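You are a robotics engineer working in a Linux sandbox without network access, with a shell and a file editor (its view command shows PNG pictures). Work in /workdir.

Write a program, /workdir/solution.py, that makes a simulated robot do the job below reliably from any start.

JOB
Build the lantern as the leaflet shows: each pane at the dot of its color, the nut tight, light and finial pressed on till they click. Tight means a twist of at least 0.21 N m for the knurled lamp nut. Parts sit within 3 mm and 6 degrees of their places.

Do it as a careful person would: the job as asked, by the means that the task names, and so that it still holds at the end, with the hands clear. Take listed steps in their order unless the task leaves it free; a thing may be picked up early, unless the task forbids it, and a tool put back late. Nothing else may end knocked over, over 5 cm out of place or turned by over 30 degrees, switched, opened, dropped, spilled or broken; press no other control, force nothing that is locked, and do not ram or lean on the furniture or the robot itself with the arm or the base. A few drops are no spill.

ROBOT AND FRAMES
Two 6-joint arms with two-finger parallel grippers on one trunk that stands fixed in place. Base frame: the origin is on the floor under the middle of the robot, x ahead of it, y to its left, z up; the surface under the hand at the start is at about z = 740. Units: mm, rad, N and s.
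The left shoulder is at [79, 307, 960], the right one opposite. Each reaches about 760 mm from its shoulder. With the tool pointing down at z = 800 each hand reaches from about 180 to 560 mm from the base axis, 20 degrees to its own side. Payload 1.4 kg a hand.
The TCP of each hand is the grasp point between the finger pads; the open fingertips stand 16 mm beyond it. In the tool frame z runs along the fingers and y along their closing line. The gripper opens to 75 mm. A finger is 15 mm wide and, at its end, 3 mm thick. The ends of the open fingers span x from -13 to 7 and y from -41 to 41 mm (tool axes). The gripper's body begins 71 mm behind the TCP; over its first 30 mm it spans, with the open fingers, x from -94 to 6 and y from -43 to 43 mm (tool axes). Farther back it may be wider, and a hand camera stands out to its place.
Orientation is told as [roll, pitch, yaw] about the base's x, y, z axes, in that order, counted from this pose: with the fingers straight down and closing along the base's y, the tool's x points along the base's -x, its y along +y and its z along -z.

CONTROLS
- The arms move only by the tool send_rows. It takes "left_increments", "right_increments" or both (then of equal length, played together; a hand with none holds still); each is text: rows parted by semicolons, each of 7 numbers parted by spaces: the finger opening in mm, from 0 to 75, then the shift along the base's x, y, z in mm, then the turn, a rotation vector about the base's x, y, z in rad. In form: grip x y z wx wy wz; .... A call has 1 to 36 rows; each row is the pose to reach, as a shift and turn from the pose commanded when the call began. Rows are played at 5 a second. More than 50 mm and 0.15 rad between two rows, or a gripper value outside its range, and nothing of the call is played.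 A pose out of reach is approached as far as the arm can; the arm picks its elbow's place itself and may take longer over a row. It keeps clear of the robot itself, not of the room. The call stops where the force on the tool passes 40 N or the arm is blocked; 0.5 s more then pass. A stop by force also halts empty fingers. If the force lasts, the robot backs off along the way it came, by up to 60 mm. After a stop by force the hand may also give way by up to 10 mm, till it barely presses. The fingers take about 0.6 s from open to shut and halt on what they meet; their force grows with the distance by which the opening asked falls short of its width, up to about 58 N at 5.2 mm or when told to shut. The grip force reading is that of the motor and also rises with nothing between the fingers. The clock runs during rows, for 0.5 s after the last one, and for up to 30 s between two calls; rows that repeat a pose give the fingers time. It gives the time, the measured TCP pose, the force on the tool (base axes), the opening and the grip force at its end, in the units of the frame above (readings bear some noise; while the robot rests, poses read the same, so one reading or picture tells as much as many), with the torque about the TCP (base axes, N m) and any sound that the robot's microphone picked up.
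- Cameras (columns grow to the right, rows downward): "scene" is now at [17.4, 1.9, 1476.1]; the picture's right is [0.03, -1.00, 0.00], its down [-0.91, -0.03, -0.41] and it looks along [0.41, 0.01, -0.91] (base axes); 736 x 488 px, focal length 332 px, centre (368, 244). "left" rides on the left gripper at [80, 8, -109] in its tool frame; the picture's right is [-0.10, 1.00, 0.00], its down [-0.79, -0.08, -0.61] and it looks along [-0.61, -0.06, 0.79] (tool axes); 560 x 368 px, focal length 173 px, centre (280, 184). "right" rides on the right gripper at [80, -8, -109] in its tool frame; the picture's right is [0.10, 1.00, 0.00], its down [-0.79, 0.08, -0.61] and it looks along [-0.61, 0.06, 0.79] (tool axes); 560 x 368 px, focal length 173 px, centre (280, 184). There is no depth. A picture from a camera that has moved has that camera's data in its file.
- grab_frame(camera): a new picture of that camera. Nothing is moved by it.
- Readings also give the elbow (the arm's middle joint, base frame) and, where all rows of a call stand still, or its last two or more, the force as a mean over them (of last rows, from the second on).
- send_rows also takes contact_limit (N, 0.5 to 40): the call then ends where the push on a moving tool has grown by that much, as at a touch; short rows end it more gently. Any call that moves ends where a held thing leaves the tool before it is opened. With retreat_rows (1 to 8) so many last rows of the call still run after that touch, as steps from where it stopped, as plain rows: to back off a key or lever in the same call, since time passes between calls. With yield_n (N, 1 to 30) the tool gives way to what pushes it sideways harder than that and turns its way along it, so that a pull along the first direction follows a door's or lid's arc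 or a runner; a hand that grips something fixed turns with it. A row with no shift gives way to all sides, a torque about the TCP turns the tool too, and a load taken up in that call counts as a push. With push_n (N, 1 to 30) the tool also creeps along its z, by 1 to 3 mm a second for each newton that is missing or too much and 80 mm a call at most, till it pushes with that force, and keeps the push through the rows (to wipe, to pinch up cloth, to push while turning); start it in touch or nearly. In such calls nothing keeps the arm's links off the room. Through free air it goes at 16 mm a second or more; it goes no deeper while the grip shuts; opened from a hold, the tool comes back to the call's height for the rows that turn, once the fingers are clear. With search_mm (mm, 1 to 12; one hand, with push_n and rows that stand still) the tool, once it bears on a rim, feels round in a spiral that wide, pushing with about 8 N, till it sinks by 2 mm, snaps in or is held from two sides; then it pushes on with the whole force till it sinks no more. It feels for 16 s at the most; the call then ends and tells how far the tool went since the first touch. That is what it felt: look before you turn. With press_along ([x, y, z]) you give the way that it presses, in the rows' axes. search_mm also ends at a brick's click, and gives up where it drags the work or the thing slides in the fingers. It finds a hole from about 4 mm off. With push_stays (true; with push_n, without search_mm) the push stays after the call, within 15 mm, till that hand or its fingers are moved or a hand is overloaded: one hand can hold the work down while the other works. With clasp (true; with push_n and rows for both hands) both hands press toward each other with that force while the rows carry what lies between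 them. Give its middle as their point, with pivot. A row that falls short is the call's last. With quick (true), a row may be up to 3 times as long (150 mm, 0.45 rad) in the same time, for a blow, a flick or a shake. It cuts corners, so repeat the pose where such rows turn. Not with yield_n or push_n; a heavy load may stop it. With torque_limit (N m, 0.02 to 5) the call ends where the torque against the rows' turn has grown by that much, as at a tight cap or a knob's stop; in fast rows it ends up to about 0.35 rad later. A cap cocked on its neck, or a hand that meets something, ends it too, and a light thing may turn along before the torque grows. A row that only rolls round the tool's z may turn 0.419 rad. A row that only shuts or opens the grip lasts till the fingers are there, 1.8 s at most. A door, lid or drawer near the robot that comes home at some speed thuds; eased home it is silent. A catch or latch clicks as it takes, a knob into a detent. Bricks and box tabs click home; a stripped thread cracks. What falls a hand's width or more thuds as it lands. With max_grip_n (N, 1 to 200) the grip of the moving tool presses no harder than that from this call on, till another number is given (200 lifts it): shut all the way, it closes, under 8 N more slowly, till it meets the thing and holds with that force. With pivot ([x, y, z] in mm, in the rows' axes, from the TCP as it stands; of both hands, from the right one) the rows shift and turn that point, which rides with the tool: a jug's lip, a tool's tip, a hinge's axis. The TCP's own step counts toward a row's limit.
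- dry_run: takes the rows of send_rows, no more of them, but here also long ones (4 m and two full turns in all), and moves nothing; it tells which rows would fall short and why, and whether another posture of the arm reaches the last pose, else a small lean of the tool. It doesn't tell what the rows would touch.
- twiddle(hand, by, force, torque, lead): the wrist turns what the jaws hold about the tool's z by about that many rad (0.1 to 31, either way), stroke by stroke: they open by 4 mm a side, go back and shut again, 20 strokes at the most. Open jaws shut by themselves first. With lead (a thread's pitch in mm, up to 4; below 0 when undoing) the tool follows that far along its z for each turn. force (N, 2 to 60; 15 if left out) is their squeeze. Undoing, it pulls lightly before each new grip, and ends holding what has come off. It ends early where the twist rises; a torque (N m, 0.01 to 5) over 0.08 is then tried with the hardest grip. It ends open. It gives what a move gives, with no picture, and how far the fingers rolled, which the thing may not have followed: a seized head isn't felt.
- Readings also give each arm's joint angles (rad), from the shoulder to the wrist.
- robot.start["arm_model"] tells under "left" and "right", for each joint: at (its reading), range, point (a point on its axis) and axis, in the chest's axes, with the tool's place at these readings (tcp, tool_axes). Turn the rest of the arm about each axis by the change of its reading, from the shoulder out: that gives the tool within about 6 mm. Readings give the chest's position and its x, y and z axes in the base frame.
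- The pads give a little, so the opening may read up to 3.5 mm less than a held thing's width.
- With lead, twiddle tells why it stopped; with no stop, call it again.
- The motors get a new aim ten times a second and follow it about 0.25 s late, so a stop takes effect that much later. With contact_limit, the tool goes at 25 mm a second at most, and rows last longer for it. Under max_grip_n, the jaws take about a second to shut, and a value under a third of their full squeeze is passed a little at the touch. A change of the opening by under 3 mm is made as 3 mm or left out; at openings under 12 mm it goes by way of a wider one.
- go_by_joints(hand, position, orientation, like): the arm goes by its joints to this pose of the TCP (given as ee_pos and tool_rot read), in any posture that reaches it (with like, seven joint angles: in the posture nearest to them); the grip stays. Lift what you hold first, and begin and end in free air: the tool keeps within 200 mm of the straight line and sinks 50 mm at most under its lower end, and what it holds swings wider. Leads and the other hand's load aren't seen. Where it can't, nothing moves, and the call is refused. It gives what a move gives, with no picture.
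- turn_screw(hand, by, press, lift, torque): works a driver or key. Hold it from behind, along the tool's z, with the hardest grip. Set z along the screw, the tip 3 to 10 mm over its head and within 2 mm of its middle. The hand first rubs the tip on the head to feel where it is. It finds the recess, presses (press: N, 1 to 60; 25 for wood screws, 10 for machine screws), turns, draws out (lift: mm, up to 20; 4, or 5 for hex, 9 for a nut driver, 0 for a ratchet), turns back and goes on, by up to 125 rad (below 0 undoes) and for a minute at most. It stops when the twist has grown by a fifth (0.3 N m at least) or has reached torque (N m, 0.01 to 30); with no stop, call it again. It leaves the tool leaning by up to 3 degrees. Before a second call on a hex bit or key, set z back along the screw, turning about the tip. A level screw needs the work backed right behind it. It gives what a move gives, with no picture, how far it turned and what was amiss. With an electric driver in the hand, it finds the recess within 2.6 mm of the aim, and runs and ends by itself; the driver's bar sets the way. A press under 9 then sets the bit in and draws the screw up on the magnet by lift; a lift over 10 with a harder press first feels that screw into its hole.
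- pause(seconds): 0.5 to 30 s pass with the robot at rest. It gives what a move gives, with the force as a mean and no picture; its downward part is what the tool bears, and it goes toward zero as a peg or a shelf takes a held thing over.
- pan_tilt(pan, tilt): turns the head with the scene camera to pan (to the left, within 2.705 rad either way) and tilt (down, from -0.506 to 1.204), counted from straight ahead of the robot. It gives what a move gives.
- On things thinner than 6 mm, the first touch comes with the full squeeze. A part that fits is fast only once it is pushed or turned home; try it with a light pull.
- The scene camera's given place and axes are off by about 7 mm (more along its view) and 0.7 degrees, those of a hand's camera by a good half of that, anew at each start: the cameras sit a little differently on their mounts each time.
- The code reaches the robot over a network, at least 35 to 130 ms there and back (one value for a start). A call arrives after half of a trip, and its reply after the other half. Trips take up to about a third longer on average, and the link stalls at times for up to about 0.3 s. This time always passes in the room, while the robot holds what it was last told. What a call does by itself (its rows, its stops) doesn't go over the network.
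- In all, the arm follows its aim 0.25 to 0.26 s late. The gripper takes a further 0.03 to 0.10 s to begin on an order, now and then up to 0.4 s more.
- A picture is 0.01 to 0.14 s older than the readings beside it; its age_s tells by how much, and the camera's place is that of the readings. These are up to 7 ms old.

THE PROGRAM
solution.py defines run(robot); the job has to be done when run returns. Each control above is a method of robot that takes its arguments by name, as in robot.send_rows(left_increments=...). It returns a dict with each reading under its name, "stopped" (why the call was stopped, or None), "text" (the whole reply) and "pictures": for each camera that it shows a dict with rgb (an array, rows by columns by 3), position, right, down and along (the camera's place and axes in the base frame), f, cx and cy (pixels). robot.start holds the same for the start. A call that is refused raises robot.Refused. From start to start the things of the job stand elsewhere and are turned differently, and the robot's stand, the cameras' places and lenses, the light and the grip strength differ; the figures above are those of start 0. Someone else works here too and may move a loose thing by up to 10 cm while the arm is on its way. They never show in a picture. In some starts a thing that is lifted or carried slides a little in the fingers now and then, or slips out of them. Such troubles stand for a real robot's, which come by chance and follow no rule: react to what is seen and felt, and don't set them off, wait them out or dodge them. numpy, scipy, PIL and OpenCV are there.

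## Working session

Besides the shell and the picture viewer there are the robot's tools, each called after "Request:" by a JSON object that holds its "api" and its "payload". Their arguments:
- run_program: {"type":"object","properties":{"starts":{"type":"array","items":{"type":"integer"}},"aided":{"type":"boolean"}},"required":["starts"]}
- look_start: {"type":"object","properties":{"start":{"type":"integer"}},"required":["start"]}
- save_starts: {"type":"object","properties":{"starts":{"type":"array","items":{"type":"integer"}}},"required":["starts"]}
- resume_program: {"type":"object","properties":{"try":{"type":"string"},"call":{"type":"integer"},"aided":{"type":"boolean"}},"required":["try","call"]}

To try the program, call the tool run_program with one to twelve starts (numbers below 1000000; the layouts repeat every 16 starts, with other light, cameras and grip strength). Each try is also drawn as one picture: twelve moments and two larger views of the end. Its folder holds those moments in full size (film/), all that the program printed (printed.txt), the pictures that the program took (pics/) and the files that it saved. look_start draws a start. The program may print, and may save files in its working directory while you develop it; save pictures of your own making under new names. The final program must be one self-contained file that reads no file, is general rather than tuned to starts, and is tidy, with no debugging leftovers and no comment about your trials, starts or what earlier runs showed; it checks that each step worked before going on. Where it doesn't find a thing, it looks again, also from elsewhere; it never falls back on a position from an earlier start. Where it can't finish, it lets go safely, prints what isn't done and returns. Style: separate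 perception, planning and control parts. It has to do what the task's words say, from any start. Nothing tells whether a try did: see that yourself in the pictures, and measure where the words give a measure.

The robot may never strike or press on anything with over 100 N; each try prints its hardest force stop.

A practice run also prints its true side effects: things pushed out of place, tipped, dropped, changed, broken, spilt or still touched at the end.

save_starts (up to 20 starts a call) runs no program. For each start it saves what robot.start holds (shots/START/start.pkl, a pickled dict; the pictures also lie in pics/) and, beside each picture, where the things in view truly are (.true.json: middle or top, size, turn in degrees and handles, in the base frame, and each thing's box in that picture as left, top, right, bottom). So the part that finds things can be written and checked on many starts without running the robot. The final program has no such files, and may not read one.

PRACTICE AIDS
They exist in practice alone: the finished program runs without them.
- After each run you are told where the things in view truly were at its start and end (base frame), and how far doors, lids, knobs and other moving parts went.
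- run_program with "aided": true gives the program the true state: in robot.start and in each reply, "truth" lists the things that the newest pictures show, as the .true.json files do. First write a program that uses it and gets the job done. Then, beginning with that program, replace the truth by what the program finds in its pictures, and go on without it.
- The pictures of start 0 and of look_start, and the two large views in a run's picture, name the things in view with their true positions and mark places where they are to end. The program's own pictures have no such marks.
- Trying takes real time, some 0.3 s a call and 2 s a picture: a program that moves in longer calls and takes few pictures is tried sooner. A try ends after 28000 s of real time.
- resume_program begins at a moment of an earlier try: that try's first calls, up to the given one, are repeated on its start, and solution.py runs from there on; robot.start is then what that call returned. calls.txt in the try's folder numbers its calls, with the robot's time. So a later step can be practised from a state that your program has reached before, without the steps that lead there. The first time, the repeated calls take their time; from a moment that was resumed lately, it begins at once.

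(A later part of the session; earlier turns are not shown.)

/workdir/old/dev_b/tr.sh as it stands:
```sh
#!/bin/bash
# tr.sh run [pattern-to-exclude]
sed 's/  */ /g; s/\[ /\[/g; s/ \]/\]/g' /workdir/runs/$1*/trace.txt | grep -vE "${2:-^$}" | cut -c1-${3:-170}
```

Request:
{"api": "run_program", "payload": {"starts": [55,56,57,58,59,60,61,62,63,64,65,66]}}

```text
start 55: the program ran to its end; ended at 1228 s after 638 calls; force stops 0; side effects: none; picture: runs/038_start55/film.png
truly, at the start (base frame, mm): diffuser tube middle [276.0, -320.0, 770.0], turned -83.0 degrees; lantern post middle [510.0, 283.0, 807.0], turned -83.0 degrees; lantern post middle [516.0, 236.0, 807.0], turned -83.0 degrees; lantern post middle [522.0, 188.0, 807.0], turned -83.0 degrees; lantern post middle [558.0, 289.0, 807.0], turned -83.0 degrees; lantern post middle [564.0, 242.0, 807.0], turned -83.0 degrees; lantern post middle [569.0, 194.0, 807.0], turned -83.0 degrees; red resin pane middle [468.0, -262.0, 793.0], turned 3.0 degrees; orange resin pane middle [462.0, -160.0, 793.0], turned 3.0 degrees; yellow resin pane middle [472.0, -330.0, 793.0], turned 3.0 degrees; green resin pane middle [466.0, -228.0, 793.0], turned 3.0 degrees; blue resin pane middle [470.0, -296.0, 793.0], turned 3.0 degrees; purple resin pane middle [464.0, -194.0, 793.0], turned 3.0 degrees; lantern roof middle [351.0, 284.0, 751.0], turned -29.0 degrees; roof cap middle [576.0, -291.0, 745.0], turned -161.0 degrees; resin bead middle [226.0, -19.0, 749.0], turned -107.0 degrees
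truly, at the end (base frame, mm): lantern post middle [478.0, -21.0, 807.0], turned -150.0 degrees; lantern post middle [360.0, 47.0, 807.0], turned -90.0 degrees; lantern post middle [419.0, -55.0, 807.0], turned -90.0 degrees; lantern post middle [361.0, -21.0, 807.0], turned -149.0 degrees; lantern post middle [419.0, 81.0, 807.0], turned -150.0 degrees; red resin pane middle [449.0, -38.0, 811.0], turned 30.0 degrees; green resin pane middle [390.0, 64.0, 811.0], turned 30.0 degrees; blue resin pane middle [361.0, 12.0, 811.0], turned 90.0 degrees; purple resin pane middle [390.0, -39.0, 811.0], turned -30.0 degrees; lantern roof middle [419.0, 13.0, 871.0], turned -90.0 degrees; roof cap middle [419.0, 13.0, 887.0], turned -119.0 degrees; resin bead middle [420.0, 13.0, 912.0], turned -157.0 degrees; knurled lamp nut middle [419.0, 13.0, 897.0], turned -39.0 degrees; brass finial middle [419.0, 13.0, 937.0], turned -127.0 degrees; minute hand middle [346.0, 635.0, 759.0], turned -90.0 degrees; hour hand middle [336.0, 673.0, 759.0], turned -90.0 degrees
done: light
done: tube
done: post
done: pane
done: roof
done: cap
done: nut
done: bead
done: finial
the lantern is built

start 56: the program ran to its end; ended at 1226 s after 658 calls; force stops 0; side effects: none; picture: runs/038_start56/film.png
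truly, at the start (base frame, mm): diffuser tube middle [262.0, -131.0, 770.0], turned -43.0 degrees; lantern post middle [524.0, 339.0, 807.0], turned -103.0 degrees; lantern post middle [513.0, 292.0, 807.0], turned -103.0 degrees; lantern post middle [502.0, 245.0, 807.0], turned -103.0 degrees; lantern post middle [571.0, 328.0, 807.0], turned -103.0 degrees; lantern post middle [560.0, 281.0, 807.0], turned -103.0 degrees; lantern post middle [549.0, 234.0, 807.0], turned -103.0 degrees; red resin pane middle [441.0, -237.0, 793.0], turned 2.0 degrees; orange resin pane middle [438.0, -135.0, 793.0], turned 2.0 degrees; yellow resin pane middle [443.0, -305.0, 793.0], turned 2.0 degrees; green resin pane middle [440.0, -203.0, 793.0], turned 2.0 degrees; blue resin pane middle [442.0, -271.0, 793.0], turned 2.0 degrees; purple resin pane middle [439.0, -169.0, 793.0], turned 2.0 degrees; lantern roof middle [331.0, 303.0, 751.0], turned -128.0 degrees; roof cap middle [627.0, -200.0, 745.0], turned -39.0 degrees; resin bead middle [292.0, 124.0, 749.0], turned 146.0 degrees
truly, at the end (base frame, mm): lantern post middle [361.0, 86.0, 807.0], turned -89.0 degrees; lantern post middle [480.0, 20.0, 807.0], turned -149.0 degrees; lantern post middle [420.0, 121.0, 807.0], turned -149.0 degrees; lantern post middle [362.0, 18.0, 807.0], turned -149.0 degrees; lantern post middle [422.0, -15.0, 807.0], turned -89.0 degrees; red resin pane middle [451.0, 2.0, 811.0], turned 31.0 degrees; blue resin pane middle [362.0, 52.0, 811.0], turned 91.0 degrees; purple resin pane middle [392.0, 1.0, 811.0], turned -29.0 degrees; lantern roof middle [420.0, 53.0, 871.0], turned 151.0 degrees; roof cap middle [421.0, 53.0, 887.0], turned 7.0 degrees; resin bead middle [420.0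, 53.0, 912.0], turned 166.0 degrees; knurled lamp nut middle [421.0, 53.0, 897.0], turned 62.0 degrees; brass finial middle [421.0, 53.0, 937.0], turned -57.0 degrees; center cap middle [316.0, 649.0, 761.0], turned -90.0 degrees; pane holder middle [441.0, -220.0, 752.0], turned -88.0 degrees; minute hand middle [346.0, 685.0, 759.0], turned -90.0 degrees
done: light
done: tube
done: post
done: pane
done: roof
done: cap
done: nut
trouble: the bead is not where it was
done: bead
done: finial
the lantern is built

start 57: the program ran to its end; ended at 1208 s after 646 calls; force stops 0; side effects: none; picture: runs/038_start57/film.png
truly, at the start (base frame, mm): diffuser tube middle [600.0, -141.0, 770.0], turned -160.0 degrees; lantern post middle [480.0, 268.0, 807.0], turned -105.0 degrees; lantern post middle [468.0, 222.0, 807.0], turned -105.0 degrees; lantern post middle [455.0, 175.0, 807.0], turned -105.0 degrees; lantern post middle [526.0, 256.0, 807.0], turned -105.0 degrees; lantern post middle [514.0, 210.0, 807.0], turned -105.0 degrees; lantern post middle [502.0, 163.0, 807.0], turned -105.0 degrees; red resin pane middle [495.0, -302.0, 793.0], turned 0.0 degrees; orange resin pane middle [495.0, -200.0, 793.0], turned 0.0 degrees; yellow resin pane middle [495.0, -370.0, 793.0], turned 0.0 degrees; green resin pane middle [495.0, -268.0, 793.0], turned 0.0 degrees; blue resin pane middle [495.0, -336.0, 793.0], turned 0.0 degrees; purple resin pane middle [495.0, -234.0, 793.0], turned 0.0 degrees; lantern roof middle [317.0, 225.0, 751.0], turned -81.0 degrees; roof cap middle [402.0, -215.0, 745.0], turned 62.0 degrees; resin bead middle [341.0, -221.0, 749.0], turned 55.0 degrees
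truly, at the end (base frame, mm): lantern post middle [416.0, 28.0, 807.0], turned -30.0 degrees; lantern post middle [357.0, -74.0, 807.0], turned -150.0 degrees; lantern post middle [416.0, -108.0, 807.0], turned -90.0 degrees; lantern post middle [475.0, -74.0, 807.0], turned -150.0 degrees; lantern post middle [357.0, -6.0, 807.0], turned -90.0 degrees; red resin pane middle [446.0, -90.0, 811.0], turned 30.0 degrees; green resin pane middle [386.0, 11.0, 811.0], turned 31.0 degrees; blue resin pane middle [358.0, -40.0, 811.0], turned 90.0 degrees; purple resin pane middle [387.0, -92.0, 811.0], turned -30.0 degrees; lantern roof middle [416.0, -40.0, 871.0], turned -90.0 degrees; roof cap middle [416.0, -40.0, 887.0], turned 60.0 degrees; resin bead middle [416.0, -40.0, 912.0], turned 82.0 degrees; knurled lamp nut middle [416.0, -40.0, 897.0], turned -33.0 degrees; brass finial middle [416.0, -40.0, 937.0], turned -120.0 degrees; minute hand middle [346.0, 585.0, 759.0], turned -90.0 degrees; hour hand middle [336.0, 623.0, 759.0], turned -90.0 degrees
done: light
done: tube
done: post
done: pane
done: roof
trouble: the cap is not where it was
done: cap
done: nut
done: bead
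done: finial
the lantern is built

start 58: the program ran to its end; ended at 1593 s after 848 calls; force stops 1, the hardest at 40 N; side effects: none; picture: runs/038_start58/film.png
truly, at the start (base frame, mm): diffuser tube middle [200.0, -137.0, 770.0], turned 112.0 degrees; lantern post middle [473.0, 183.0, 807.0], turned -115.0 degrees; lantern post middle [452.0, 140.0, 807.0], turned -115.0 degrees; lantern post middle [432.0, 96.0, 807.0], turned -115.0 degrees; lantern post middle [516.0, 163.0, 807.0], turned -115.0 degrees; lantern post middle [496.0, 119.0, 807.0], turned -115.0 degrees; lantern post middle [475.0, 76.0, 807.0], turned -115.0 degrees; red resin pane middle [504.0, -329.0, 793.0], turned 12.0 degrees; orange resin pane middle [482.0, -229.0, 793.0], turned 12.0 degrees; yellow resin pane middle [518.0, -396.0, 793.0], turned 12.0 degrees; green resin pane middle [497.0, -296.0, 793.0], turned 12.0 degrees; blue resin pane middle [511.0, -362.0, 793.0], turned 12.0 degrees; purple resin pane middle [489.0, -263.0, 793.0], turned 12.0 degrees; lantern roof middle [301.0, 263.0, 751.0], turned -86.0 degrees; roof cap middle [188.0, -348.0, 745.0], turned 111.0 degrees; resin bead middle [276.0, -436.0, 749.0], turned 15.0 degrees
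truly, at the end (base frame, mm): lantern post middle [307.0, -57.0, 807.0], turned 150.0 degrees; lantern post middle [367.0, -159.0, 807.0], turned -90.0 degrees; lantern post middle [366.0, -23.0, 807.0], turned -150.0 degrees; lantern post middle [308.0, -125.0, 807.0], turned -150.0 degrees; lantern post middle [425.0, -125.0, 807.0], turned -150.0 degrees; green resin pane middle [336.0, -40.0, 811.0], turned 30.0 degrees; blue resin pane middle [307.0, -91.0, 811.0], turned 90.0 degrees; purple resin pane middle [337.0, -142.0, 811.0], turned -30.0 degrees; lantern roof middle [366.0, -91.0, 871.0], turned -150.0 degrees; roof cap middle [366.0, -91.0, 887.0], turned 35.0 degrees; resin bead middle [367.0, -91.0, 912.0], turned 40.0 degrees; knurled lamp nut middle [366.0, -91.0, 897.0], turned -20.0 degrees; brass finial middle [366.0, -91.0, 937.0], turned -113.0 degrees; center cap middle [266.0, 499.0, 761.0], turned -90.0 degrees; minute hand middle [296.0, 535.0, 759.0], turned -90.0 degrees; hour hand middle [286.0, 573.0, 759.0], turned -90.0 degrees
done: light
trouble: the tube does not go in
done: tube
done: post
done: pane
trouble: the roof is not where it was
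done: roof
trouble: the cap is not where it was
done: cap
trouble: the nut is not where it was
trouble: the nut is not where it was
trouble: the nut is not where it was
done: nut
trouble: an arm was held up: stopped in row 1 (right hand): the force on the tool passed its limit at 40 N (the readings are from after the stop); the commanded pose is now the measured one
done: bead
done: finial
the lantern is built

start 59: the program ran to its end; ended at 1612 s after 858 calls; force stops 0; side effects: glow base on the floor; glow light on the floor; glow diffuser on the floor; glow post0 on the floor; glow post1 on the floor; glow post2 on the floor; picture: runs/038_start59/film.png
truly, at the start (base frame, mm): diffuser tube middle [296.0, 39.0, 770.0], turned -24.0 degrees; lantern post middle [491.0, 360.0, 807.0], turned -77.0 degrees; lantern post middle [501.0, 313.0, 807.0], turned -77.0 degrees; lantern post middle [512.0, 266.0, 807.0], turned -77.0 degrees; lantern post middle [537.0, 370.0, 807.0], turned -77.0 degrees; lantern post middle [548.0, 323.0, 807.0], turned -77.0 degrees; lantern post middle [559.0, 277.0, 807.0], turned -77.0 degrees; red resin pane middle [526.0, -182.0, 793.0], turned 9.0 degrees; orange resin pane middle [511.0, -81.0, 793.0], turned 9.0 degrees; yellow resin pane middle [536.0, -249.0, 793.0], turned 9.0 degrees; green resin pane middle [521.0, -148.0, 793.0], turned 9.0 degrees; blue resin pane middle [531.0, -215.0, 793.0], turned 9.0 degrees; purple resin pane middle [516.0, -114.0, 793.0], turned 9.0 degrees; lantern roof middle [330.0, 353.0, 751.0], turned 20.0 degrees; roof cap middle [646.0, -122.0, 745.0], turned 47.0 degrees; resin bead middle [301.0, 180.0, 749.0], turned -14.0 degrees
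truly, at the end (base frame, mm): lantern post middle [160.0, -749.0, 10.0], turned -83.0 degrees; lantern post middle [209.0, -604.0, 10.0], turned 153.0 degrees; lantern post middle [1003.0, 32.0, 9.0], turned -179.0 degrees; orange resin pane middle [233.0, -1063.0, 5.0], turned -100.0 degrees; green resin pane middle [219.0, -696.0, 2.0], turned -105.0 degrees; blue resin pane middle [-66.0, 38.0, 2.0], turned -139.0 degrees; purple resin pane middle [551.0, -1214.0, 2.0], turned 20.0 degrees; lantern roof middle [362.0, -692.0, 11.0], turned 97.0 degrees; roof cap middle [646.0, -122.0, 745.0], turned 47.0 degrees; resin bead middle [301.0, 180.0, 749.0], turned -14.0 degrees; brass finial middle [411.0, -253.0, 749.0], turned -19.0 degrees; post holder middle [527.0, 317.0, 752.0], turned -77.0 degrees
done: light
done: tube
done: post
done: pane
trouble: the roof is not where it was
trouble: the roof is nowhere to be seen
done: roof
trouble: no hand can bring a cap to its place
trouble: no hand can bring a cap to its place
trouble: no hand can bring a cap to its place
trouble: no hand can bring a cap to its place
trouble: no hand can bring a cap to its place
trouble: no hand can bring a cap to its place
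trouble: the base is not where it was
trouble: the base is not where it was
trouble: the base is nowhere to be seen
trouble: the base is nowhere to be seen
trouble: the base is nowhere to be seen
trouble: the base is nowhere to be seen
trouble: the base is nowhere to be seen
not done: cap, nut, bead, finial, tightening the nut

start 60: the program ran to its end; ended at 1136 s after 586 calls; force stops 0; side effects: none; picture: runs/038_start60/film.png
truly, at the start (base frame, mm): diffuser tube middle [387.0, -487.0, 770.0], turned -168.0 degrees; lantern post middle [541.0, 204.0, 807.0], turned -116.0 degrees; lantern post middle [519.0, 160.0, 807.0], turned -116.0 degrees; lantern post middle [498.0, 117.0, 807.0], turned -116.0 degrees; lantern post middle [584.0, 182.0, 807.0], turned -116.0 degrees; lantern post middle [562.0, 139.0, 807.0], turned -116.0 degrees; lantern post middle [541.0, 96.0, 807.0], turned -116.0 degrees; red resin pane middle [477.0, -393.0, 793.0], turned -11.0 degrees; orange resin pane middle [495.0, -292.0, 793.0], turned -11.0 degrees; yellow resin pane middle [464.0, -459.0, 793.0], turned -11.0 degrees; green resin pane middle [483.0, -359.0, 793.0], turned -11.0 degrees; blue resin pane middle [470.0, -426.0, 793.0], turned -11.0 degrees; purple resin pane middle [489.0, -326.0, 793.0], turned -11.0 degrees; lantern roof middle [341.0, 223.0, 751.0], turned -34.0 degrees; roof cap middle [344.0, -400.0, 745.0], turned 139.0 degrees; resin bead middle [655.0, -337.0, 749.0], turned 133.0 degrees
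truly, at the end (base frame, mm): lantern post middle [358.0, -56.0, 807.0], turned -91.0 degrees; lantern post middle [476.0, -56.0, 807.0], turned 150.0 degrees; lantern post middle [416.0, -158.0, 807.0], turned -90.0 degrees; lantern post middle [417.0, -22.0, 807.0], turned -150.0 degrees; lantern post middle [357.0, -124.0, 807.0], turned -150.0 degrees; lantern post middle [475.0, -125.0, 807.0], turned -150.0 degrees; green resin pane middle [388.0, -39.0, 811.0], turned 29.0 degrees; blue resin pane middle [358.0, -89.0, 811.0], turned 89.0 degrees; purple resin pane middle [386.0, -141.0, 811.0], turned -31.0 degrees; lantern roof middle [417.0, -90.0, 871.0], turned -91.0 degrees; roof cap middle [416.0, -90.0, 887.0], turned -162.0 degrees; resin bead middle [417.0, -90.0, 912.0], turned 176.0 degrees; knurled lamp nut middle [416.0, -90.0, 897.0], turned 23.0 degrees; brass finial middle [416.0, -90.0, 937.0], turned -96.0 degrees; minute hand middle [346.0, 535.0, 759.0], turned -90.0 degrees; hour hand middle [336.0, 573.0, 759.0], turned -90.0 degrees
done: light
done: tube
done: post
done: pane
done: roof
done: cap
done: nut
done: bead
done: finial
the lantern is built

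start 61: the program ran to its end; ended at 1260 s after 671 calls; force stops 0; side effects: none; picture: runs/038_start61/film.png
truly, at the start (base frame, mm): diffuser tube middle [556.0, -291.0, 770.0], turned -149.0 degrees; lantern post middle [457.0, 369.0, 807.0], turned -118.0 degrees; lantern post middle [434.0, 326.0, 807.0], turned -118.0 degrees; lantern post middle [412.0, 284.0, 807.0], turned -118.0 degrees; lantern post middle [499.0, 346.0, 807.0], turned -118.0 degrees; lantern post middle [477.0, 304.0, 807.0], turned -118.0 degrees; lantern post middle [454.0, 261.0, 807.0], turned -118.0 degrees; red resin pane middle [459.0, -138.0, 793.0], turned -13.0 degrees; orange resin pane middle [483.0, -39.0, 793.0], turned -13.0 degrees; yellow resin pane middle [443.0, -204.0, 793.0], turned -13.0 degrees; green resin pane middle [467.0, -105.0, 793.0], turned -13.0 degrees; blue resin pane middle [451.0, -171.0, 793.0], turned -13.0 degrees; purple resin pane middle [475.0, -72.0, 793.0], turned -13.0 degrees; lantern roof middle [259.0, 399.0, 751.0], turned -1.0 degrees; roof cap middle [319.0, -49.0, 745.0], turned -177.0 degrees; resin bead middle [288.0, -154.0, 749.0], turned -56.0 degrees
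truly, at the end (base frame, mm): lantern post middle [309.0, 78.0, 807.0], turned -150.0 degrees; lantern post middle [368.0, 45.0, 807.0], turned -90.0 degrees; lantern post middle [367.0, 181.0, 807.0], turned -150.0 degrees; lantern post middle [309.0, 146.0, 807.0], turned 150.0 degrees; green resin pane middle [338.0, 163.0, 811.0], turned 31.0 degrees; blue resin pane middle [309.0, 113.0, 811.0], turned 90.0 degrees; purple resin pane middle [339.0, 62.0, 811.0], turned -30.0 degrees; lantern roof middle [368.0, 113.0, 871.0], turned -89.0 degrees; roof cap middle [368.0, 113.0, 887.0], turned -162.0 degrees; resin bead middle [367.0, 113.0, 912.0], turned -55.0 degrees; knurled lamp nut middle [368.0, 113.0, 897.0], turned -6.0 degrees; brass finial middle [368.0, 113.0, 937.0], turned -123.0 degrees; post holder middle [458.0, 314.0, 752.0], turned -118.0 degrees; center cap middle [266.0, 699.0, 761.0], turned -90.0 degrees; lantern base middle [368.0, 113.0, 836.0], turned -90.0 degrees; minute hand middle [296.0, 735.0, 759.0], turned -90.0 degrees
done: light
done: tube
done: post
done: pane
done: roof
done: cap
done: nut
done: bead
done: finial
the lantern is built

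start 62: the program ran to its end; ended at 1300 s after 711 calls; force stops 0; side effects: none; picture: runs/038_start62/film.png
truly, at the start (base frame, mm): diffuser tube middle [232.0, -269.0, 770.0], turned 32.0 degrees; lantern post middle [496.0, 345.0, 807.0], turned -97.0 degrees; lantern post middle [490.0, 297.0, 807.0], turned -97.0 degrees; lantern post middle [484.0, 249.0, 807.0], turned -97.0 degrees; lantern post middle [544.0, 339.0, 807.0], turned -97.0 degrees; lantern post middle [538.0, 291.0, 807.0], turned -97.0 degrees; lantern post middle [532.0, 243.0, 807.0], turned -97.0 degrees; red resin pane middle [538.0, -188.0, 793.0], turned -10.0 degrees; orange resin pane middle [556.0, -87.0, 793.0], turned -10.0 degrees; yellow resin pane middle [526.0, -255.0, 793.0], turned -10.0 degrees; green resin pane middle [544.0, -154.0, 793.0], turned -10.0 degrees; blue resin pane middle [532.0, -221.0, 793.0], turned -10.0 degrees; purple resin pane middle [550.0, -121.0, 793.0], turned -10.0 degrees; lantern roof middle [335.0, 391.0, 751.0], turned -15.0 degrees; roof cap middle [317.0, -363.0, 745.0], turned -87.0 degrees; resin bead middle [242.0, 204.0, 749.0], turned -29.0 degrees
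truly, at the end (base frame, mm): lantern post middle [414.0, 130.0, 807.0], turned -149.0 degrees; lantern post middle [475.0, 30.0, 807.0], turned -149.0 degrees; lantern post middle [356.0, 95.0, 807.0], turned -89.0 degrees; lantern post middle [357.0, 27.0, 807.0], turned -149.0 degrees; lantern post middle [417.0, -6.0, 807.0], turned -89.0 degrees; red resin pane middle [446.0, 12.0, 811.0], turned 32.0 degrees; blue resin pane middle [357.0, 60.0, 811.0], turned 91.0 degrees; purple resin pane middle [388.0, 11.0, 811.0], turned -29.0 degrees; lantern roof middle [416.0, 62.0, 871.0], turned -88.0 degrees; roof cap middle [415.0, 63.0, 887.0], turned -2.0 degrees; resin bead middle [415.0, 62.0, 912.0], turned 18.0 degrees; knurled lamp nut middle [415.0, 62.0, 897.0], turned -97.0 degrees; brass finial middle [415.0, 62.0, 937.0], turned -107.0 degrees; center cap middle [316.0, 649.0, 761.0], turned -90.0 degrees; minute hand middle [346.0, 685.0, 759.0], turned -90.0 degrees; post holder middle [517.0, 293.0, 752.0], turned -97.0 degrees
done: light
done: tube
done: post
done: pane
done: roof
done: cap
done: nut
done: bead
done: finial
the lantern is built

start 63: the program ran to its end; ended at 1487 s after 778 calls; force stops 0; side effects: none; picture: runs/038_start63/film.png
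truly, at the start (base frame, mm): diffuser tube middle [608.0, -266.0, 770.0], turned 54.0 degrees; lantern post middle [472.0, 250.0, 807.0], turned -91.0 degrees; lantern post middle [471.0, 202.0, 807.0], turned -91.0 degrees; lantern post middle [470.0, 154.0, 807.0], turned -91.0 degrees; lantern post middle [520.0, 249.0, 807.0], turned -91.0 degrees; lantern post middle [519.0, 201.0, 807.0], turned -91.0 degrees; lantern post middle [518.0, 153.0, 807.0], turned -91.0 degrees; red resin pane middle [495.0, -302.0, 793.0], turned 0.0 degrees; orange resin pane middle [495.0, -200.0, 793.0], turned 0.0 degrees; yellow resin pane middle [495.0, -370.0, 793.0], turned 0.0 degrees; green resin pane middle [495.0, -268.0, 793.0], turned 0.0 degrees; blue resin pane middle [495.0, -336.0, 793.0], turned 0.0 degrees; purple resin pane middle [495.0, -234.0, 793.0], turned 0.0 degrees; lantern roof middle [315.0, 186.0, 751.0], turned -134.0 degrees; roof cap middle [262.0, -329.0, 745.0], turned -134.0 degrees; resin bead middle [234.0, -67.0, 749.0], turned 173.0 degrees
truly, at the end (base frame, mm): lantern post middle [414.0, 28.0, 807.0], turned 91.0 degrees; lantern post middle [473.0, -5.0, 807.0], turned -89.0 degrees; lantern post middle [475.0, -73.0, 807.0], turned -29.0 degrees; lantern post middle [417.0, -108.0, 807.0], turned -89.0 degrees; lantern post middle [357.0, -75.0, 807.0], turned -149.0 degrees; lantern post middle [356.0, -7.0, 807.0], turned -89.0 degrees; yellow resin pane middle [444.0, 11.0, 811.0], turned -29.0 degrees; green resin pane middle [385.0, 10.0, 811.0], turned 31.0 degrees; blue resin pane middle [356.0, -41.0, 811.0], turned 92.0 degrees; purple resin pane middle [388.0, -92.0, 811.0], turned -29.0 degrees; lantern roof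 middle [415.0, -40.0, 871.0], turned -149.0 degrees; roof cap middle [415.0, -40.0, 887.0], turned -73.0 degrees; resin bead middle [415.0, -40.0, 912.0], turned -127.0 degrees; knurled lamp nut middle [415.0, -40.0, 897.0], turned 65.0 degrees; brass finial middle [420.0, 4.0, 877.0], turned 23.0 degrees; center cap middle [316.0, 549.0, 761.0], turned -90.0 degrees
done: light
done: tube
trouble: test drop
done: post
done: pane
done: roof
trouble: the cap is not where it was
done: cap
done: nut
done: bead
trouble: the finial is not where it was
trouble: the finial is nowhere to be seen
trouble: the finial is nowhere to be seen
trouble: the finial is nowhere to be seen
trouble: the finial is nowhere to be seen
trouble: the finial is nowhere to be seen
not done: finial

start 64: the program ran to its end; ended at 1156 s after 607 calls; force stops 0; side effects: none; picture: runs/038_start64/film.png
truly, at the start (base frame, mm): diffuser tube middle [516.0, -374.0, 770.0], turned 14.0 degrees; lantern post middle [415.0, 251.0, 807.0], turned -75.0 degrees; lantern post middle [427.0, 204.0, 807.0], turned -75.0 degrees; lantern post middle [439.0, 158.0, 807.0], turned -75.0 degrees; lantern post middle [461.0, 263.0, 807.0], turned -75.0 degrees; lantern post middle [473.0, 217.0, 807.0], turned -75.0 degrees; lantern post middle [486.0, 170.0, 807.0], turned -75.0 degrees; red resin pane middle [437.0, -234.0, 793.0], turned 12.0 degrees; orange resin pane middle [416.0, -134.0, 793.0], turned 12.0 degrees; yellow resin pane middle [452.0, -300.0, 793.0], turned 12.0 degrees; green resin pane middle [430.0, -200.0, 793.0], turned 12.0 degrees; blue resin pane middle [445.0, -267.0, 793.0], turned 12.0 degrees; purple resin pane middle [423.0, -167.0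, 793.0], turned 12.0 degrees; lantern roof middle [257.0, 257.0, 751.0], turned -31.0 degrees; roof cap middle [239.0, -102.0, 745.0], turned -145.0 degrees; resin bead middle [402.0, -376.0, 749.0], turned -157.0 degrees
truly, at the end (base frame, mm): lantern post middle [366.0, -58.0, 807.0], turned -90.0 degrees; lantern post middle [425.0, 44.0, 807.0], turned -90.0 degrees; lantern post middle [307.0, -24.0, 807.0], turned -150.0 degrees; lantern post middle [425.0, -24.0, 807.0], turned -150.0 degrees; lantern post middle [307.0, 44.0, 807.0], turned -90.0 degrees; red resin pane middle [395.0, -42.0, 811.0], turned 30.0 degrees; orange resin pane middle [425.0, 10.0, 811.0], turned 90.0 degrees; yellow resin pane middle [395.0, 60.0, 811.0], turned 150.0 degrees; blue resin pane middle [307.0, 9.0, 811.0], turned 90.0 degrees; purple resin pane middle [336.0, -42.0, 811.0], turned -30.0 degrees; lantern roof middle [366.0, 10.0, 871.0], turned -30.0 degrees; roof cap middle [366.0, 10.0, 887.0], turned -161.0 degrees; resin bead middle [366.0, 9.0, 912.0], turned -98.0 degrees; knurled lamp nut middle [366.0, 10.0, 897.0], turned 147.0 degrees; brass finial middle [193.0, -322.0, 749.0], turned -27.0 degrees; center cap middle [266.0, 599.0, 761.0], turned -90.0 degrees
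done: light
done: tube
done: post
done: pane
done: roof
done: cap
done: nut
done: bead
trouble: the finial is not where it was
trouble: the finial is not where it was
trouble: the fingers do not get round the finial
trouble: the finial is not where it was
trouble: the fingers do not get round the finial
trouble: the finial is not where it was
not done: finial

start 65: the program ran to its end; ended at 1382 s after 762 calls; force stops 0; side effects: none; picture: runs/038_start65/film.png
truly, at the start (base frame, mm): diffuser tube middle [473.0, -449.0, 770.0], turned -84.0 degrees; lantern post middle [475.0, 232.0, 807.0], turned -87.0 degrees; lantern post middle [478.0, 184.0, 807.0], turned -87.0 degrees; lantern post middle [481.0, 136.0, 807.0], turned -87.0 degrees; lantern post middle [523.0, 235.0, 807.0], turned -87.0 degrees; lantern post middle [526.0, 187.0, 807.0], turned -87.0 degrees; lantern post middle [529.0, 139.0, 807.0], turned -87.0 degrees; red resin pane middle [483.0, -275.0, 793.0], turned 0.0 degrees; orange resin pane middle [482.0, -173.0, 793.0], turned 0.0 degrees; yellow resin pane middle [483.0, -343.0, 793.0], turned 0.0 degrees; green resin pane middle [483.0, -241.0, 793.0], turned 0.0 degrees; blue resin pane middle [483.0, -309.0, 793.0], turned 0.0 degrees; purple resin pane middle [482.0, -207.0, 793.0], turned 0.0 degrees; lantern roof middle [329.0, 199.0, 751.0], turned -18.0 degrees; roof cap middle [586.0, -361.0, 745.0], turned 127.0 degrees; resin bead middle [277.0, -59.0, 749.0], turned 76.0 degrees
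truly, at the end (base frame, mm): lantern post middle [416.0, 28.0, 807.0], turned -30.0 degrees; lantern post middle [476.0, -74.0, 807.0], turned -30.0 degrees; lantern post middle [417.0, -108.0, 807.0], turned -90.0 degrees; lantern post middle [358.0, -74.0, 807.0], turned -150.0 degrees; lantern post middle [358.0, -6.0, 807.0], turned -90.0 degrees; green resin pane middle [387.0, 11.0, 811.0], turned -149.0 degrees; blue resin pane middle [358.0, -40.0, 811.0], turned 91.0 degrees; purple resin pane middle [388.0, -92.0, 811.0], turned -29.0 degrees; lantern roof middle [417.0, -40.0, 871.0], turned -30.0 degrees; roof cap middle [416.0, -40.0, 887.0], turned 172.0 degrees; resin bead middle [417.0, -40.0, 912.0], turned 15.0 degrees; knurled lamp nut middle [417.0, -40.0, 897.0], turned -63.0 degrees; brass finial middle [417.0, -40.0, 937.0], turned -124.0 degrees; center cap middle [316.0, 549.0, 761.0], turned -90.0 degrees; minute hand middle [346.0, 585.0, 759.0], turned -90.0 degrees; hour hand middle [336.0, 623.0, 759.0], turned -90.0 degrees
done: light
done: tube
trouble: test drop
done: post
trouble: test drop
done: pane
done: roof
done: cap
done: nut
done: bead
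done: finial
the lantern is built

start 66: the program ran to its end; ended at 1232 s after 640 calls; force stops 0; side effects: none; picture: runs/038_start66/film.png
truly, at the start (base frame, mm): diffuser tube middle [236.0, -234.0, 770.0], turned -177.0 degrees; lantern post middle [491.0, 266.0, 807.0], turned -98.0 degrees; lantern post middle [484.0, 218.0, 807.0], turned -98.0 degrees; lantern post middle [476.0, 171.0, 807.0], turned -98.0 degrees; lantern post middle [538.0, 259.0, 807.0], turned -98.0 degrees; lantern post middle [531.0, 211.0, 807.0], turned -98.0 degrees; lantern post middle [524.0, 164.0, 807.0], turned -98.0 degrees; red resin pane middle [452.0, -266.0, 793.0], turned 19.0 degrees; orange resin pane middle [420.0, -170.0, 793.0], turned 19.0 degrees; yellow resin pane middle [474.0, -330.0, 793.0], turned 19.0 degrees; green resin pane middle [442.0, -234.0, 793.0], turned 19.0 degrees; blue resin pane middle [463.0, -298.0, 793.0], turned 19.0 degrees; purple resin pane middle [431.0, -202.0, 793.0], turned 19.0 degrees; lantern roof middle [319.0, 281.0, 751.0], turned 162.0 degrees; roof cap middle [591.0, 22.0, 745.0], turned 167.0 degrees; resin bead middle [370.0, -415.0, 749.0], turned 154.0 degrees
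truly, at the end (base frame, mm): lantern post middle [474.0, 45.0, 807.0], turned -90.0 degrees; lantern post middle [475.0, -23.0, 807.0], turned -149.0 degrees; lantern post middle [416.0, -57.0, 807.0], turned -90.0 degrees; lantern post middle [356.0, 44.0, 807.0], turned -90.0 degrees; lantern post middle [357.0, -24.0, 807.0], turned -149.0 degrees; lantern post middle [415.0, 79.0, 807.0], turned -150.0 degrees; red resin pane middle [446.0, -40.0, 811.0], turned 30.0 degrees; yellow resin pane middle [445.0, 61.0, 811.0], turned 150.0 degrees; green resin pane middle [385.0, 61.0, 811.0], turned 30.0 degrees; blue resin pane middle [357.0, 10.0, 811.0], turned 91.0 degrees; purple resin pane middle [387.0, -41.0, 811.0], turned -30.0 degrees; lantern roof middle [416.0, 11.0, 871.0], turned 151.0 degrees; roof cap middle [416.0, 11.0, 887.0], turned 124.0 degrees; resin bead middle [416.0, 11.0, 912.0], turned -142.0 degrees; knurled lamp nut middle [415.0, 11.0, 897.0], turned 20.0 degrees; brass finial middle [415.0, 11.0, 937.0], turned -111.0 degrees
done: light
done: tube
done: post
done: pane
done: roof
done: cap
done: nut
done: bead
done: finial
the lantern is built
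```

```bash
cd /workdir; cat dev/tr.sh; n=$(grep -n "MOVE carry roof" runs/038_start59/trace.txt | head -1 | cut -d: -f1); tail -n +$n runs/038_start59/trace.txt | head -70 | cut -c1-230
```

```text
#!/bin/bash
# tr.sh run [pattern-to-exclude] [width]
f=$(ls -d /workdir/runs/$1/trace.txt /workdir/mruns/$1/trace.txt 2>/dev/null)
[ -z "$f" ] && f=$(ls -d /workdir/runs/$1*/trace.txt /workdir/mruns/$1*/trace.txt 2>/dev/null)
sed 's/  */ /g; s/\[ /\[/g; s/ \]/\]/g' $f | grep -vE "${2:-^$}" | cut -c1-${3:-170}
[580] MOVE carry roof left 0.34 tilt 30.0 from [341.45 339.02 740.  ] to [477.79  96.27 860.  ]  clock 997.2
[580]   go [('left', 1, 15)]
[582] aim roof 0.63 [276] [ 0.99  1.62  0.97  0.    0.   -0.  ]
[584] aim roof 0.66 [265] [ 0.33  0.23  0.4   0.   -0.   -0.  ]
[586] shut [ 2.31  1.02 -0.31] F [-2.4  1.2  6.9] T [-0.14 -0.06 -0.04] gap 44.9/58 
[587]   go [('right', 1, 9), ('left', 2, 24)]
[590]   measure 0.61 0.49 slid [-0.67 -0.1   0.  ] dG [-0.59  0.08  0.83 -0.    0.02 -0.01] drift [ 0.33  1.37 -0.56]
[590] align 72 [ 0.55  3.18 15.76] [1.25 1.9  0.72]
[591]    settle [-1.05  0.2   3.79]
[592]    settle [ 0.64 -1.57 -0.21]
[593]    settle [-1.13  0.89 -0.49]
[595]   measure 0.61 0.48 slid [-0.15 -0.02 -0.  ] dG [-0.05  0.02  0.02  0.   -0.   -0.  ] drift [0.44 1.23 0.01]
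[595] align 72 [-0.76  0.68  0.11] [-0.08 -0.12 -0.23]
[596] sank 68 [-0.08  0.09 68.05] F [-0.4  0.5  1.9] T [ 0.1   0.07 -0.03] gap 44.9/57 
[597] sank 46 [ 0.39  0.06 47.5 ] F [0.1 1.1 2. ] T [0.11 0.05 0.  ] gap 44.9/57 
[599]   measure 0.67 0.45 slid [0.33 0.44 0.  ] dG [ 0.11 -0.04 -0.23  0.    0.    0.  ] drift [ 0.29  1.21 -0.01]
[599] at [-0.46 -0.27 47.61]
[599] align 43 [-0.46 -0.27  1.11] [ 0.   -0.21 -0.37]
[600] sank 39 [-0.74  0.09 39.29] F [0.5 1.  2.5] T [0.12 0.04 0.01] gap 44.9/57 
[601] stopped: stopped in row 8 (left hand): the force on the tool changed by as much as was asked; the commanded pose now lies on the row's line, as far along as the tool got
[601] sank 12 [-0.69 -0.4  29.65] F [-8.2  3.5 -2.1] T [-0.03 -0.1   0.  ] gap 44.9/56 stopped in row 8 (left hand): the force on the tool changed by as much as was asked; the commanded pose now lies on the row's line, as far alon
[602] stopped: stopped in row 3 (left hand): it sank and bears again, or is held from two sides; the commanded pose is now the measured one
[602] felt [ 0.26 -0.42  0.19] F [-1.2  1.2  4.8] T [ 0.01 -0.17  0.01] gap 44.9/56 the left tool went since the first touch: [1.2, -0.3, -29.2] | stopped in row 3 (left hand): it sank and bears again, or is held from two sides; t
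[602] sank 12 [ 0.26 -0.42  0.19] F [-1.2  1.2  4.8] T [ 0.01 -0.17  0.01] gap 44.9/56 the left tool went since the first touch: [1.2, -0.3, -29.2] | stopped in row 3 (left hand): it sank and bears again, or is held from two sides
[602] at [ 0.26 -0.42  0.19]
[606] seat roof 2 0.32 [ 0.48 -0.52 -0.87 -0.01  0.01  0.01]
[606] TROUBLE the roof is not where it was
[606] checkpoint
[607]   go [('left', 1, 13), ('right', 1, 16)]
[610] search roof [0.09, 0.02] [569.23 132.05 740.  ]
[610]   go [('left', 1, 16)]
[612] search roof [] 
[612]   go [('left', 1, 7)]
[614] search roof [] 
[614]   go [('left', 3, 19)]
[616] search roof [0.12, 0.07, 0.04, 0.03] [655.5  -16.98 740.  ]
[616]   go [('left', 1, 17)]
[618] search roof [] 
[618]   go [('left', 2, 20), ('right', 1, 15)]
[620] search roof [] 
[620]   go [('left', 2, 24)]
[622] search roof [0.02] [400.9  -82.85 740.  ]
[622]   go [('left', 3, 32)]
[624] search roof [] 
[624]   go [('left', 3, 18)]
[626] search roof [] 
[626]   go [('right', 1, 22)]
[628] search roof [] 
[628]   go [('left', 2, 25)]
[630] in place? 0.39 [-0.03 -0.05  1.98]
[630] search roof [] 
[630]   go [('right', 2, 15)]
[632] search roof [] 
[632]   go [('left', 2, 17)]
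[634] in place? 0.0 [0. 0. 0.]
[634] search roof [] 
[634]   go [('right', 2, 11)]
[636] search roof [] 
[636] TROUBLE the roof is nowhere to be seen
[636] checkpoint
[637]   go [('left', 1, 14), ('right', 1, 16)]
[640] search roof [0.09, 0.03, 0.02] [569.28 132.11 740.  ]
[640]   go [('left', 1, 16)]
[642] search roof [] 
[642]   go [('left', 1, 7)]
[644] search roof [] 
[644]   go [('left', 3, 22)]
[646] search roof [0.09, 0.05, 0.04, 0.04] [652.27 -17.58 740.  ]
[646]   go [('left', 1, 17)]
[648] search roof [] 
```

View /workdir/runs/038_start59/film.png

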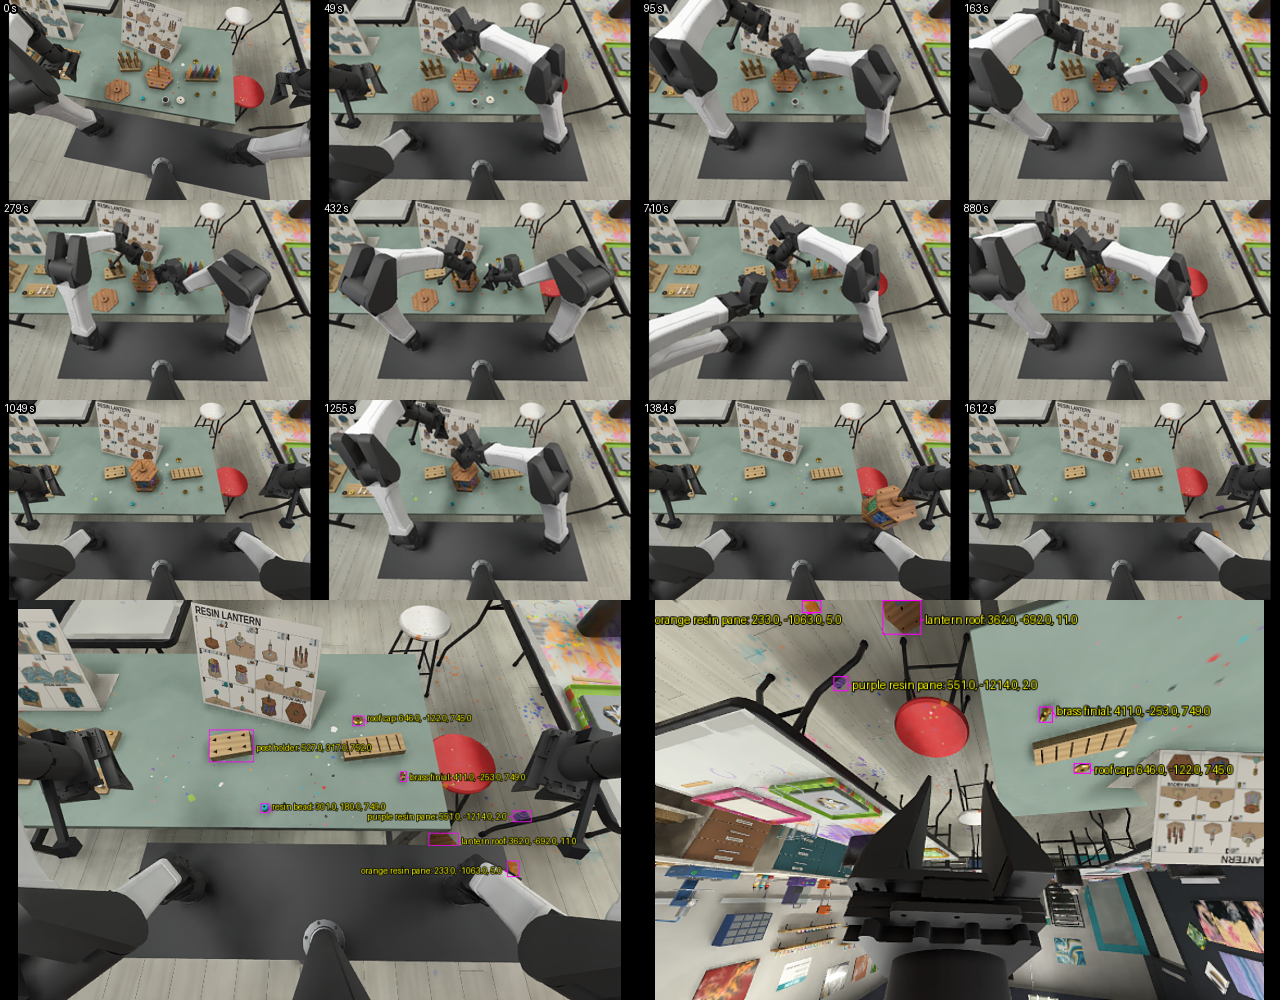

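```bash
cd /workdir; dev/tr.sh 038_start59 'search roof|checkpoint|^\[[0-9]+\] go' 230 | awk -F'[][]' '$2>=636 || $2==""' | head -90; grep -c . runs/038_start59/calls.txt; awk '$0 ~ /1[23][0-9][0-9]/' runs/038_start59/calls.txt | tail -n +1 | cut -c1-100 | sed -n '40,90p'
```

```text
[636] TROUBLE the roof is nowhere to be seen
[660] in place? 0.47 [-0.01 0.06 4.18]
[660] MOVE press_home roof left 2.12 tilt 15.0 from [477.29 96.65 864.18] to [477.3 96.59 860.] clock 1165.5
[662] aim roof 0.52 [403] [-0.52 -2.53 -3.19 0. 0.01 -0.01]
[662] own 0.6 [241] [-0.23 0.07 -0.02 0.02 -0. 0.]
[664] aim roof 0.5 [390] [-0.29 0.45 -1.02 -0. 0. 0.]
[664] own 0.58 [224] [-0.07 -0.04 -0.04 0. -0. -0.]
[666] shut [0.07 1.02 0.18] F [2.9 0.6 5.6] T [-0.22 0.25 -0.03] gap 44.5/57 
[667] press 8 -0.49 F [5.2 0.3 9.9] T [-0.3 0.35 0.02] gap 44.5/56 
[668] press 14 -0.86 F [5.9 0.6 14.8] T [-0.35 0.41 0.] gap 44.2/57 
[671] seat roof 1 0.6 [0.33 -1.18 -5.08 0.02 0. -0.01]
[671] TROUBLE no hand can bring a cap to its place
[672] TROUBLE no hand can bring a cap to its place
[673] TROUBLE no hand can bring a cap to its place
[674] TROUBLE no hand can bring a cap to its place
[675] TROUBLE no hand can bring a cap to its place
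[676] TROUBLE no hand can bring a cap to its place
[676] Traceback (most recent call last):
 File "solution.py", line 2744, in run
 try: job.build()
 ~~~~~~~~~^^
 File "solution.py", line 2525, in build
 self.persist(self.fill, places, count)
 ~~~~~~~~~~~~^^^^^^^^^^^^^^^^^^^^^^^^^^
 File "solution.py", line 2541, in persist
 raise Trouble("too many troubles at one step")
lib.Trouble: too many troubles at one step

[677] MOVE carry nut right 1.8 tilt 40.0 from [395.43 -163.82 740.] to [475.52 94.93 897.5] clock 1210.9
[679] aim nut 0.56 [92] [1.58 -0. -1.94 -0. 0. 0.]
[681] aim nut 0.64 [91] [1.05 2.37 0.85 -0. 0. 0.]
[683] shut [0.3 -1.18 0.51] F [-0.3 0. 5.] T [0.02 0.17 0.01] gap 24.8/57 
[687] measure 0.65 0.48 slid [1.17 -0.53 -0.01] dG [4.06 -0.02 -5.12 -0.01 0.02 0.01] drift [-0.55 -0.45 1.66]
[687] align 34 [-8.52 -7.39 16.84] [-1.11 1.68 0.81]
[688] settle [-0.14 -0.25 -0.]
[690] measure 0.6 0.51 slid [0.6 -0.62 0.] dG [-0.23 -0.01 0.43 -0. 0. 0.] drift [-0.42 -0.58 1.8]
[690] align 34 [-0.34 0.5 -0.04] [-0.44 0.68 0.2]
[691] stopped: stopped in row 6 (right hand): the force on the tool changed by as much as was asked; the commanded pose now lies on the row's line, as far along as the tool got
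[691] sank 30 [0.47 0.95 34.19] F [-7.1 -6.2 -3.2] T [0.1 -0.06 -0.01] gap 24.8/57 stopped in row 6 (right hand): the force on the tool changed by as much as was asked; the commanded pose now lies on the row's line, as far along a
[692] felt [-6.77 -1.33 -0.67] F [1.6 1. 6.] T [0.25 0.51 0.16] gap 25.2/57 the right tool went since the first touch: [-1.2, -5.5, 0.0]
[692] sank 30 [-6.77 -1.33 -0.67] F [1.6 1. 6.] T [0.25 0.51 0.16] gap 25.2/57 the right tool went since the first touch: [-1.2, -5.5, 0.0]
[692] sank 9 [-6.77 -1.33 -0.67] F [1.6 1. 6.] T [0.25 0.51 0.16] gap 25.2/57 the right tool went since the first touch: [-1.2, -5.5, 0.0]
[694] measure 0.36 0.14 slid [-3.37 -2.16 -0.06] dG [-0.53 -0.22 -3.6 -0.01 -0.01 0.] drift [2.54 -1.6 -0.16]
[694] TROUBLE the base is not where it was
[698] search base [0.49, 0.11, 0.1, 0.02] [455.19 74.86 764.]
[700] stopped: stopped in row 10 (right hand): the force on the tool changed by as much as was asked; the commanded pose now lies on the row's line, as far along as the tool got
[705] search nut [0.62, 0.05, 0.05, 0.03] [273.33 -354.95 740.]
[705] MOVE carry nut right 1.99 tilt 35.0 from [273.33 -354.95 740.] to [455.19 74.86 897.5] clock 1280.3
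[707] aim nut 0.67 [91] [-0.14 -0.21 -1.58 -0. 0. 0.]
[709] aim nut 0.6 [91] [1.4 1.76 -0.24 -0. 0. -0.]
[710] ease 19.2
[712] shut [2.86 -1.6 -0.5] F [-1.2 -0.6 4.2] T [0.08 0.12 0.04] gap 24.8/58 
[716] measure 0.62 0.35 slid [-0.53 -2.02 -0.01] dG [1. -0.23 -2.96 0. 0.06 -0.] drift [-0.84 -0.41 2.2]
[716] align 34 [-3.59 -0.81 18.21] [-3.03 3.69 0.92]
[717] settle [-1.54 -0.74 0.54]
[718] settle [-0.93 -0.48 -0.64]
[720] measure 0.52 0.44 slid [-0.17 -0.62 -0.] dG [0.35 0.21 -0.23 0.01 0.01 -0.] drift [-0.99 -0.81 2.56]
[720] align 34 [-1.36 -0.39 -0.32] [-1.22 0.09 -0.17]
[721] sank 30 [0.11 -0.57 33.03] F [4.6 6.1 1.9] T [-0.04 0.12 -0.01] gap 24.8/57 
[722] felt [-7.69 -2.05 0.56] F [1.9 1.8 5.9] T [-0.16 -0.02 0.03] gap 24.8/56 the right tool went since the first touch: [-4.2, -4.4, 0.7]
[722] sank 30 [-7.69 -2.05 0.56] F [1.9 1.8 5.9] T [-0.16 -0.02 0.03] gap 24.8/56 the right tool went since the first touch: [-4.2, -4.4, 0.7]
[722] sank 9 [-7.69 -2.05 0.56] F [1.9 1.8 5.9] T [-0.16 -0.02 0.03] gap 24.8/56 the right tool went since the first touch: [-4.2, -4.4, 0.7]
[724] measure 0.44 0.22 slid [-2.92 0.4 0.01] dG [-3.72 0.28 0.66 -0. 0.01 0.] drift [1.19 -0.69 3.4]
[724] TROUBLE the base is not where it was
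[728] search base [] 
[730] search base [] 
[732] search base [] 
[734] search base [] 
[736] search base [] 
[738] search base [] 
[740] search base [] 
[742] search base [] 
[744] search base [] 
[746] search base [] 
[748] search base [] 
[748] TROUBLE the base is nowhere to be seen
[752] search base [] 
[754] search base [] 
[756] search base [] 
[758] search base [] 
[760] search base [] 
[762] search base [] 
[764] search base [] 
[766] search base [] 
[768] search base [] 
[770] search base [] 
[772] search base [] 
[774] search base [] 
[776] search base [] 
[776] TROUBLE the base is nowhere to be seen
858
714 1300.7 s send_rows
715 1300.8 s grab_frame
716 1300.8 s grab_frame
717 1303.8 s send_rows
718 1305.9 s send_rows
719 1306.0 s grab_frame
720 1306.0 s grab_frame
721 1308.4 s send_rows
722 1327.8 s send_rows
723 1327.8 s grab_frame
724 1327.9 s grab_frame
725 1331.7 s send_rows
726 1335.5 s send_rows
727 1336.6 s pan_tilt
728 1336.6 s grab_frame
729 1341.8 s send_rows
730 1341.9 s grab_frame
731 1347.3 s send_rows
732 1347.3 s grab_frame
733 1352.1 s send_rows
734 1352.1 s grab_frame
735 1354.7 s send_rows
736 1354.8 s grab_frame
737 1358.3 s send_rows
738 1358.3 s grab_frame
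739 1362.2 s send_rows
740 1362.3 s grab_frame
741 1364.4 s send_rows
742 1364.4 s grab_frame
743 1367.2 s send_rows
744 1367.3 s grab_frame
745 1370.2 s send_rows
746 1370.2 s grab_frame
747 1375.6 s send_rows
748 1375.6 s grab_frame
749 1378.3 s send_rows
750 1382.5 s send_rows
751 1383.5 s pan_tilt
752 1383.6 s grab_frame
753 1388.6 s send_rows
754 1388.7 s grab_frame
755 1390.8 s send_rows
756 1390.8 s grab_frame
757 1395.8 s send_rows
758 1395.9 s grab_frame
759 1399.7 s send_rows
760 1399.8 s grab_frame
```

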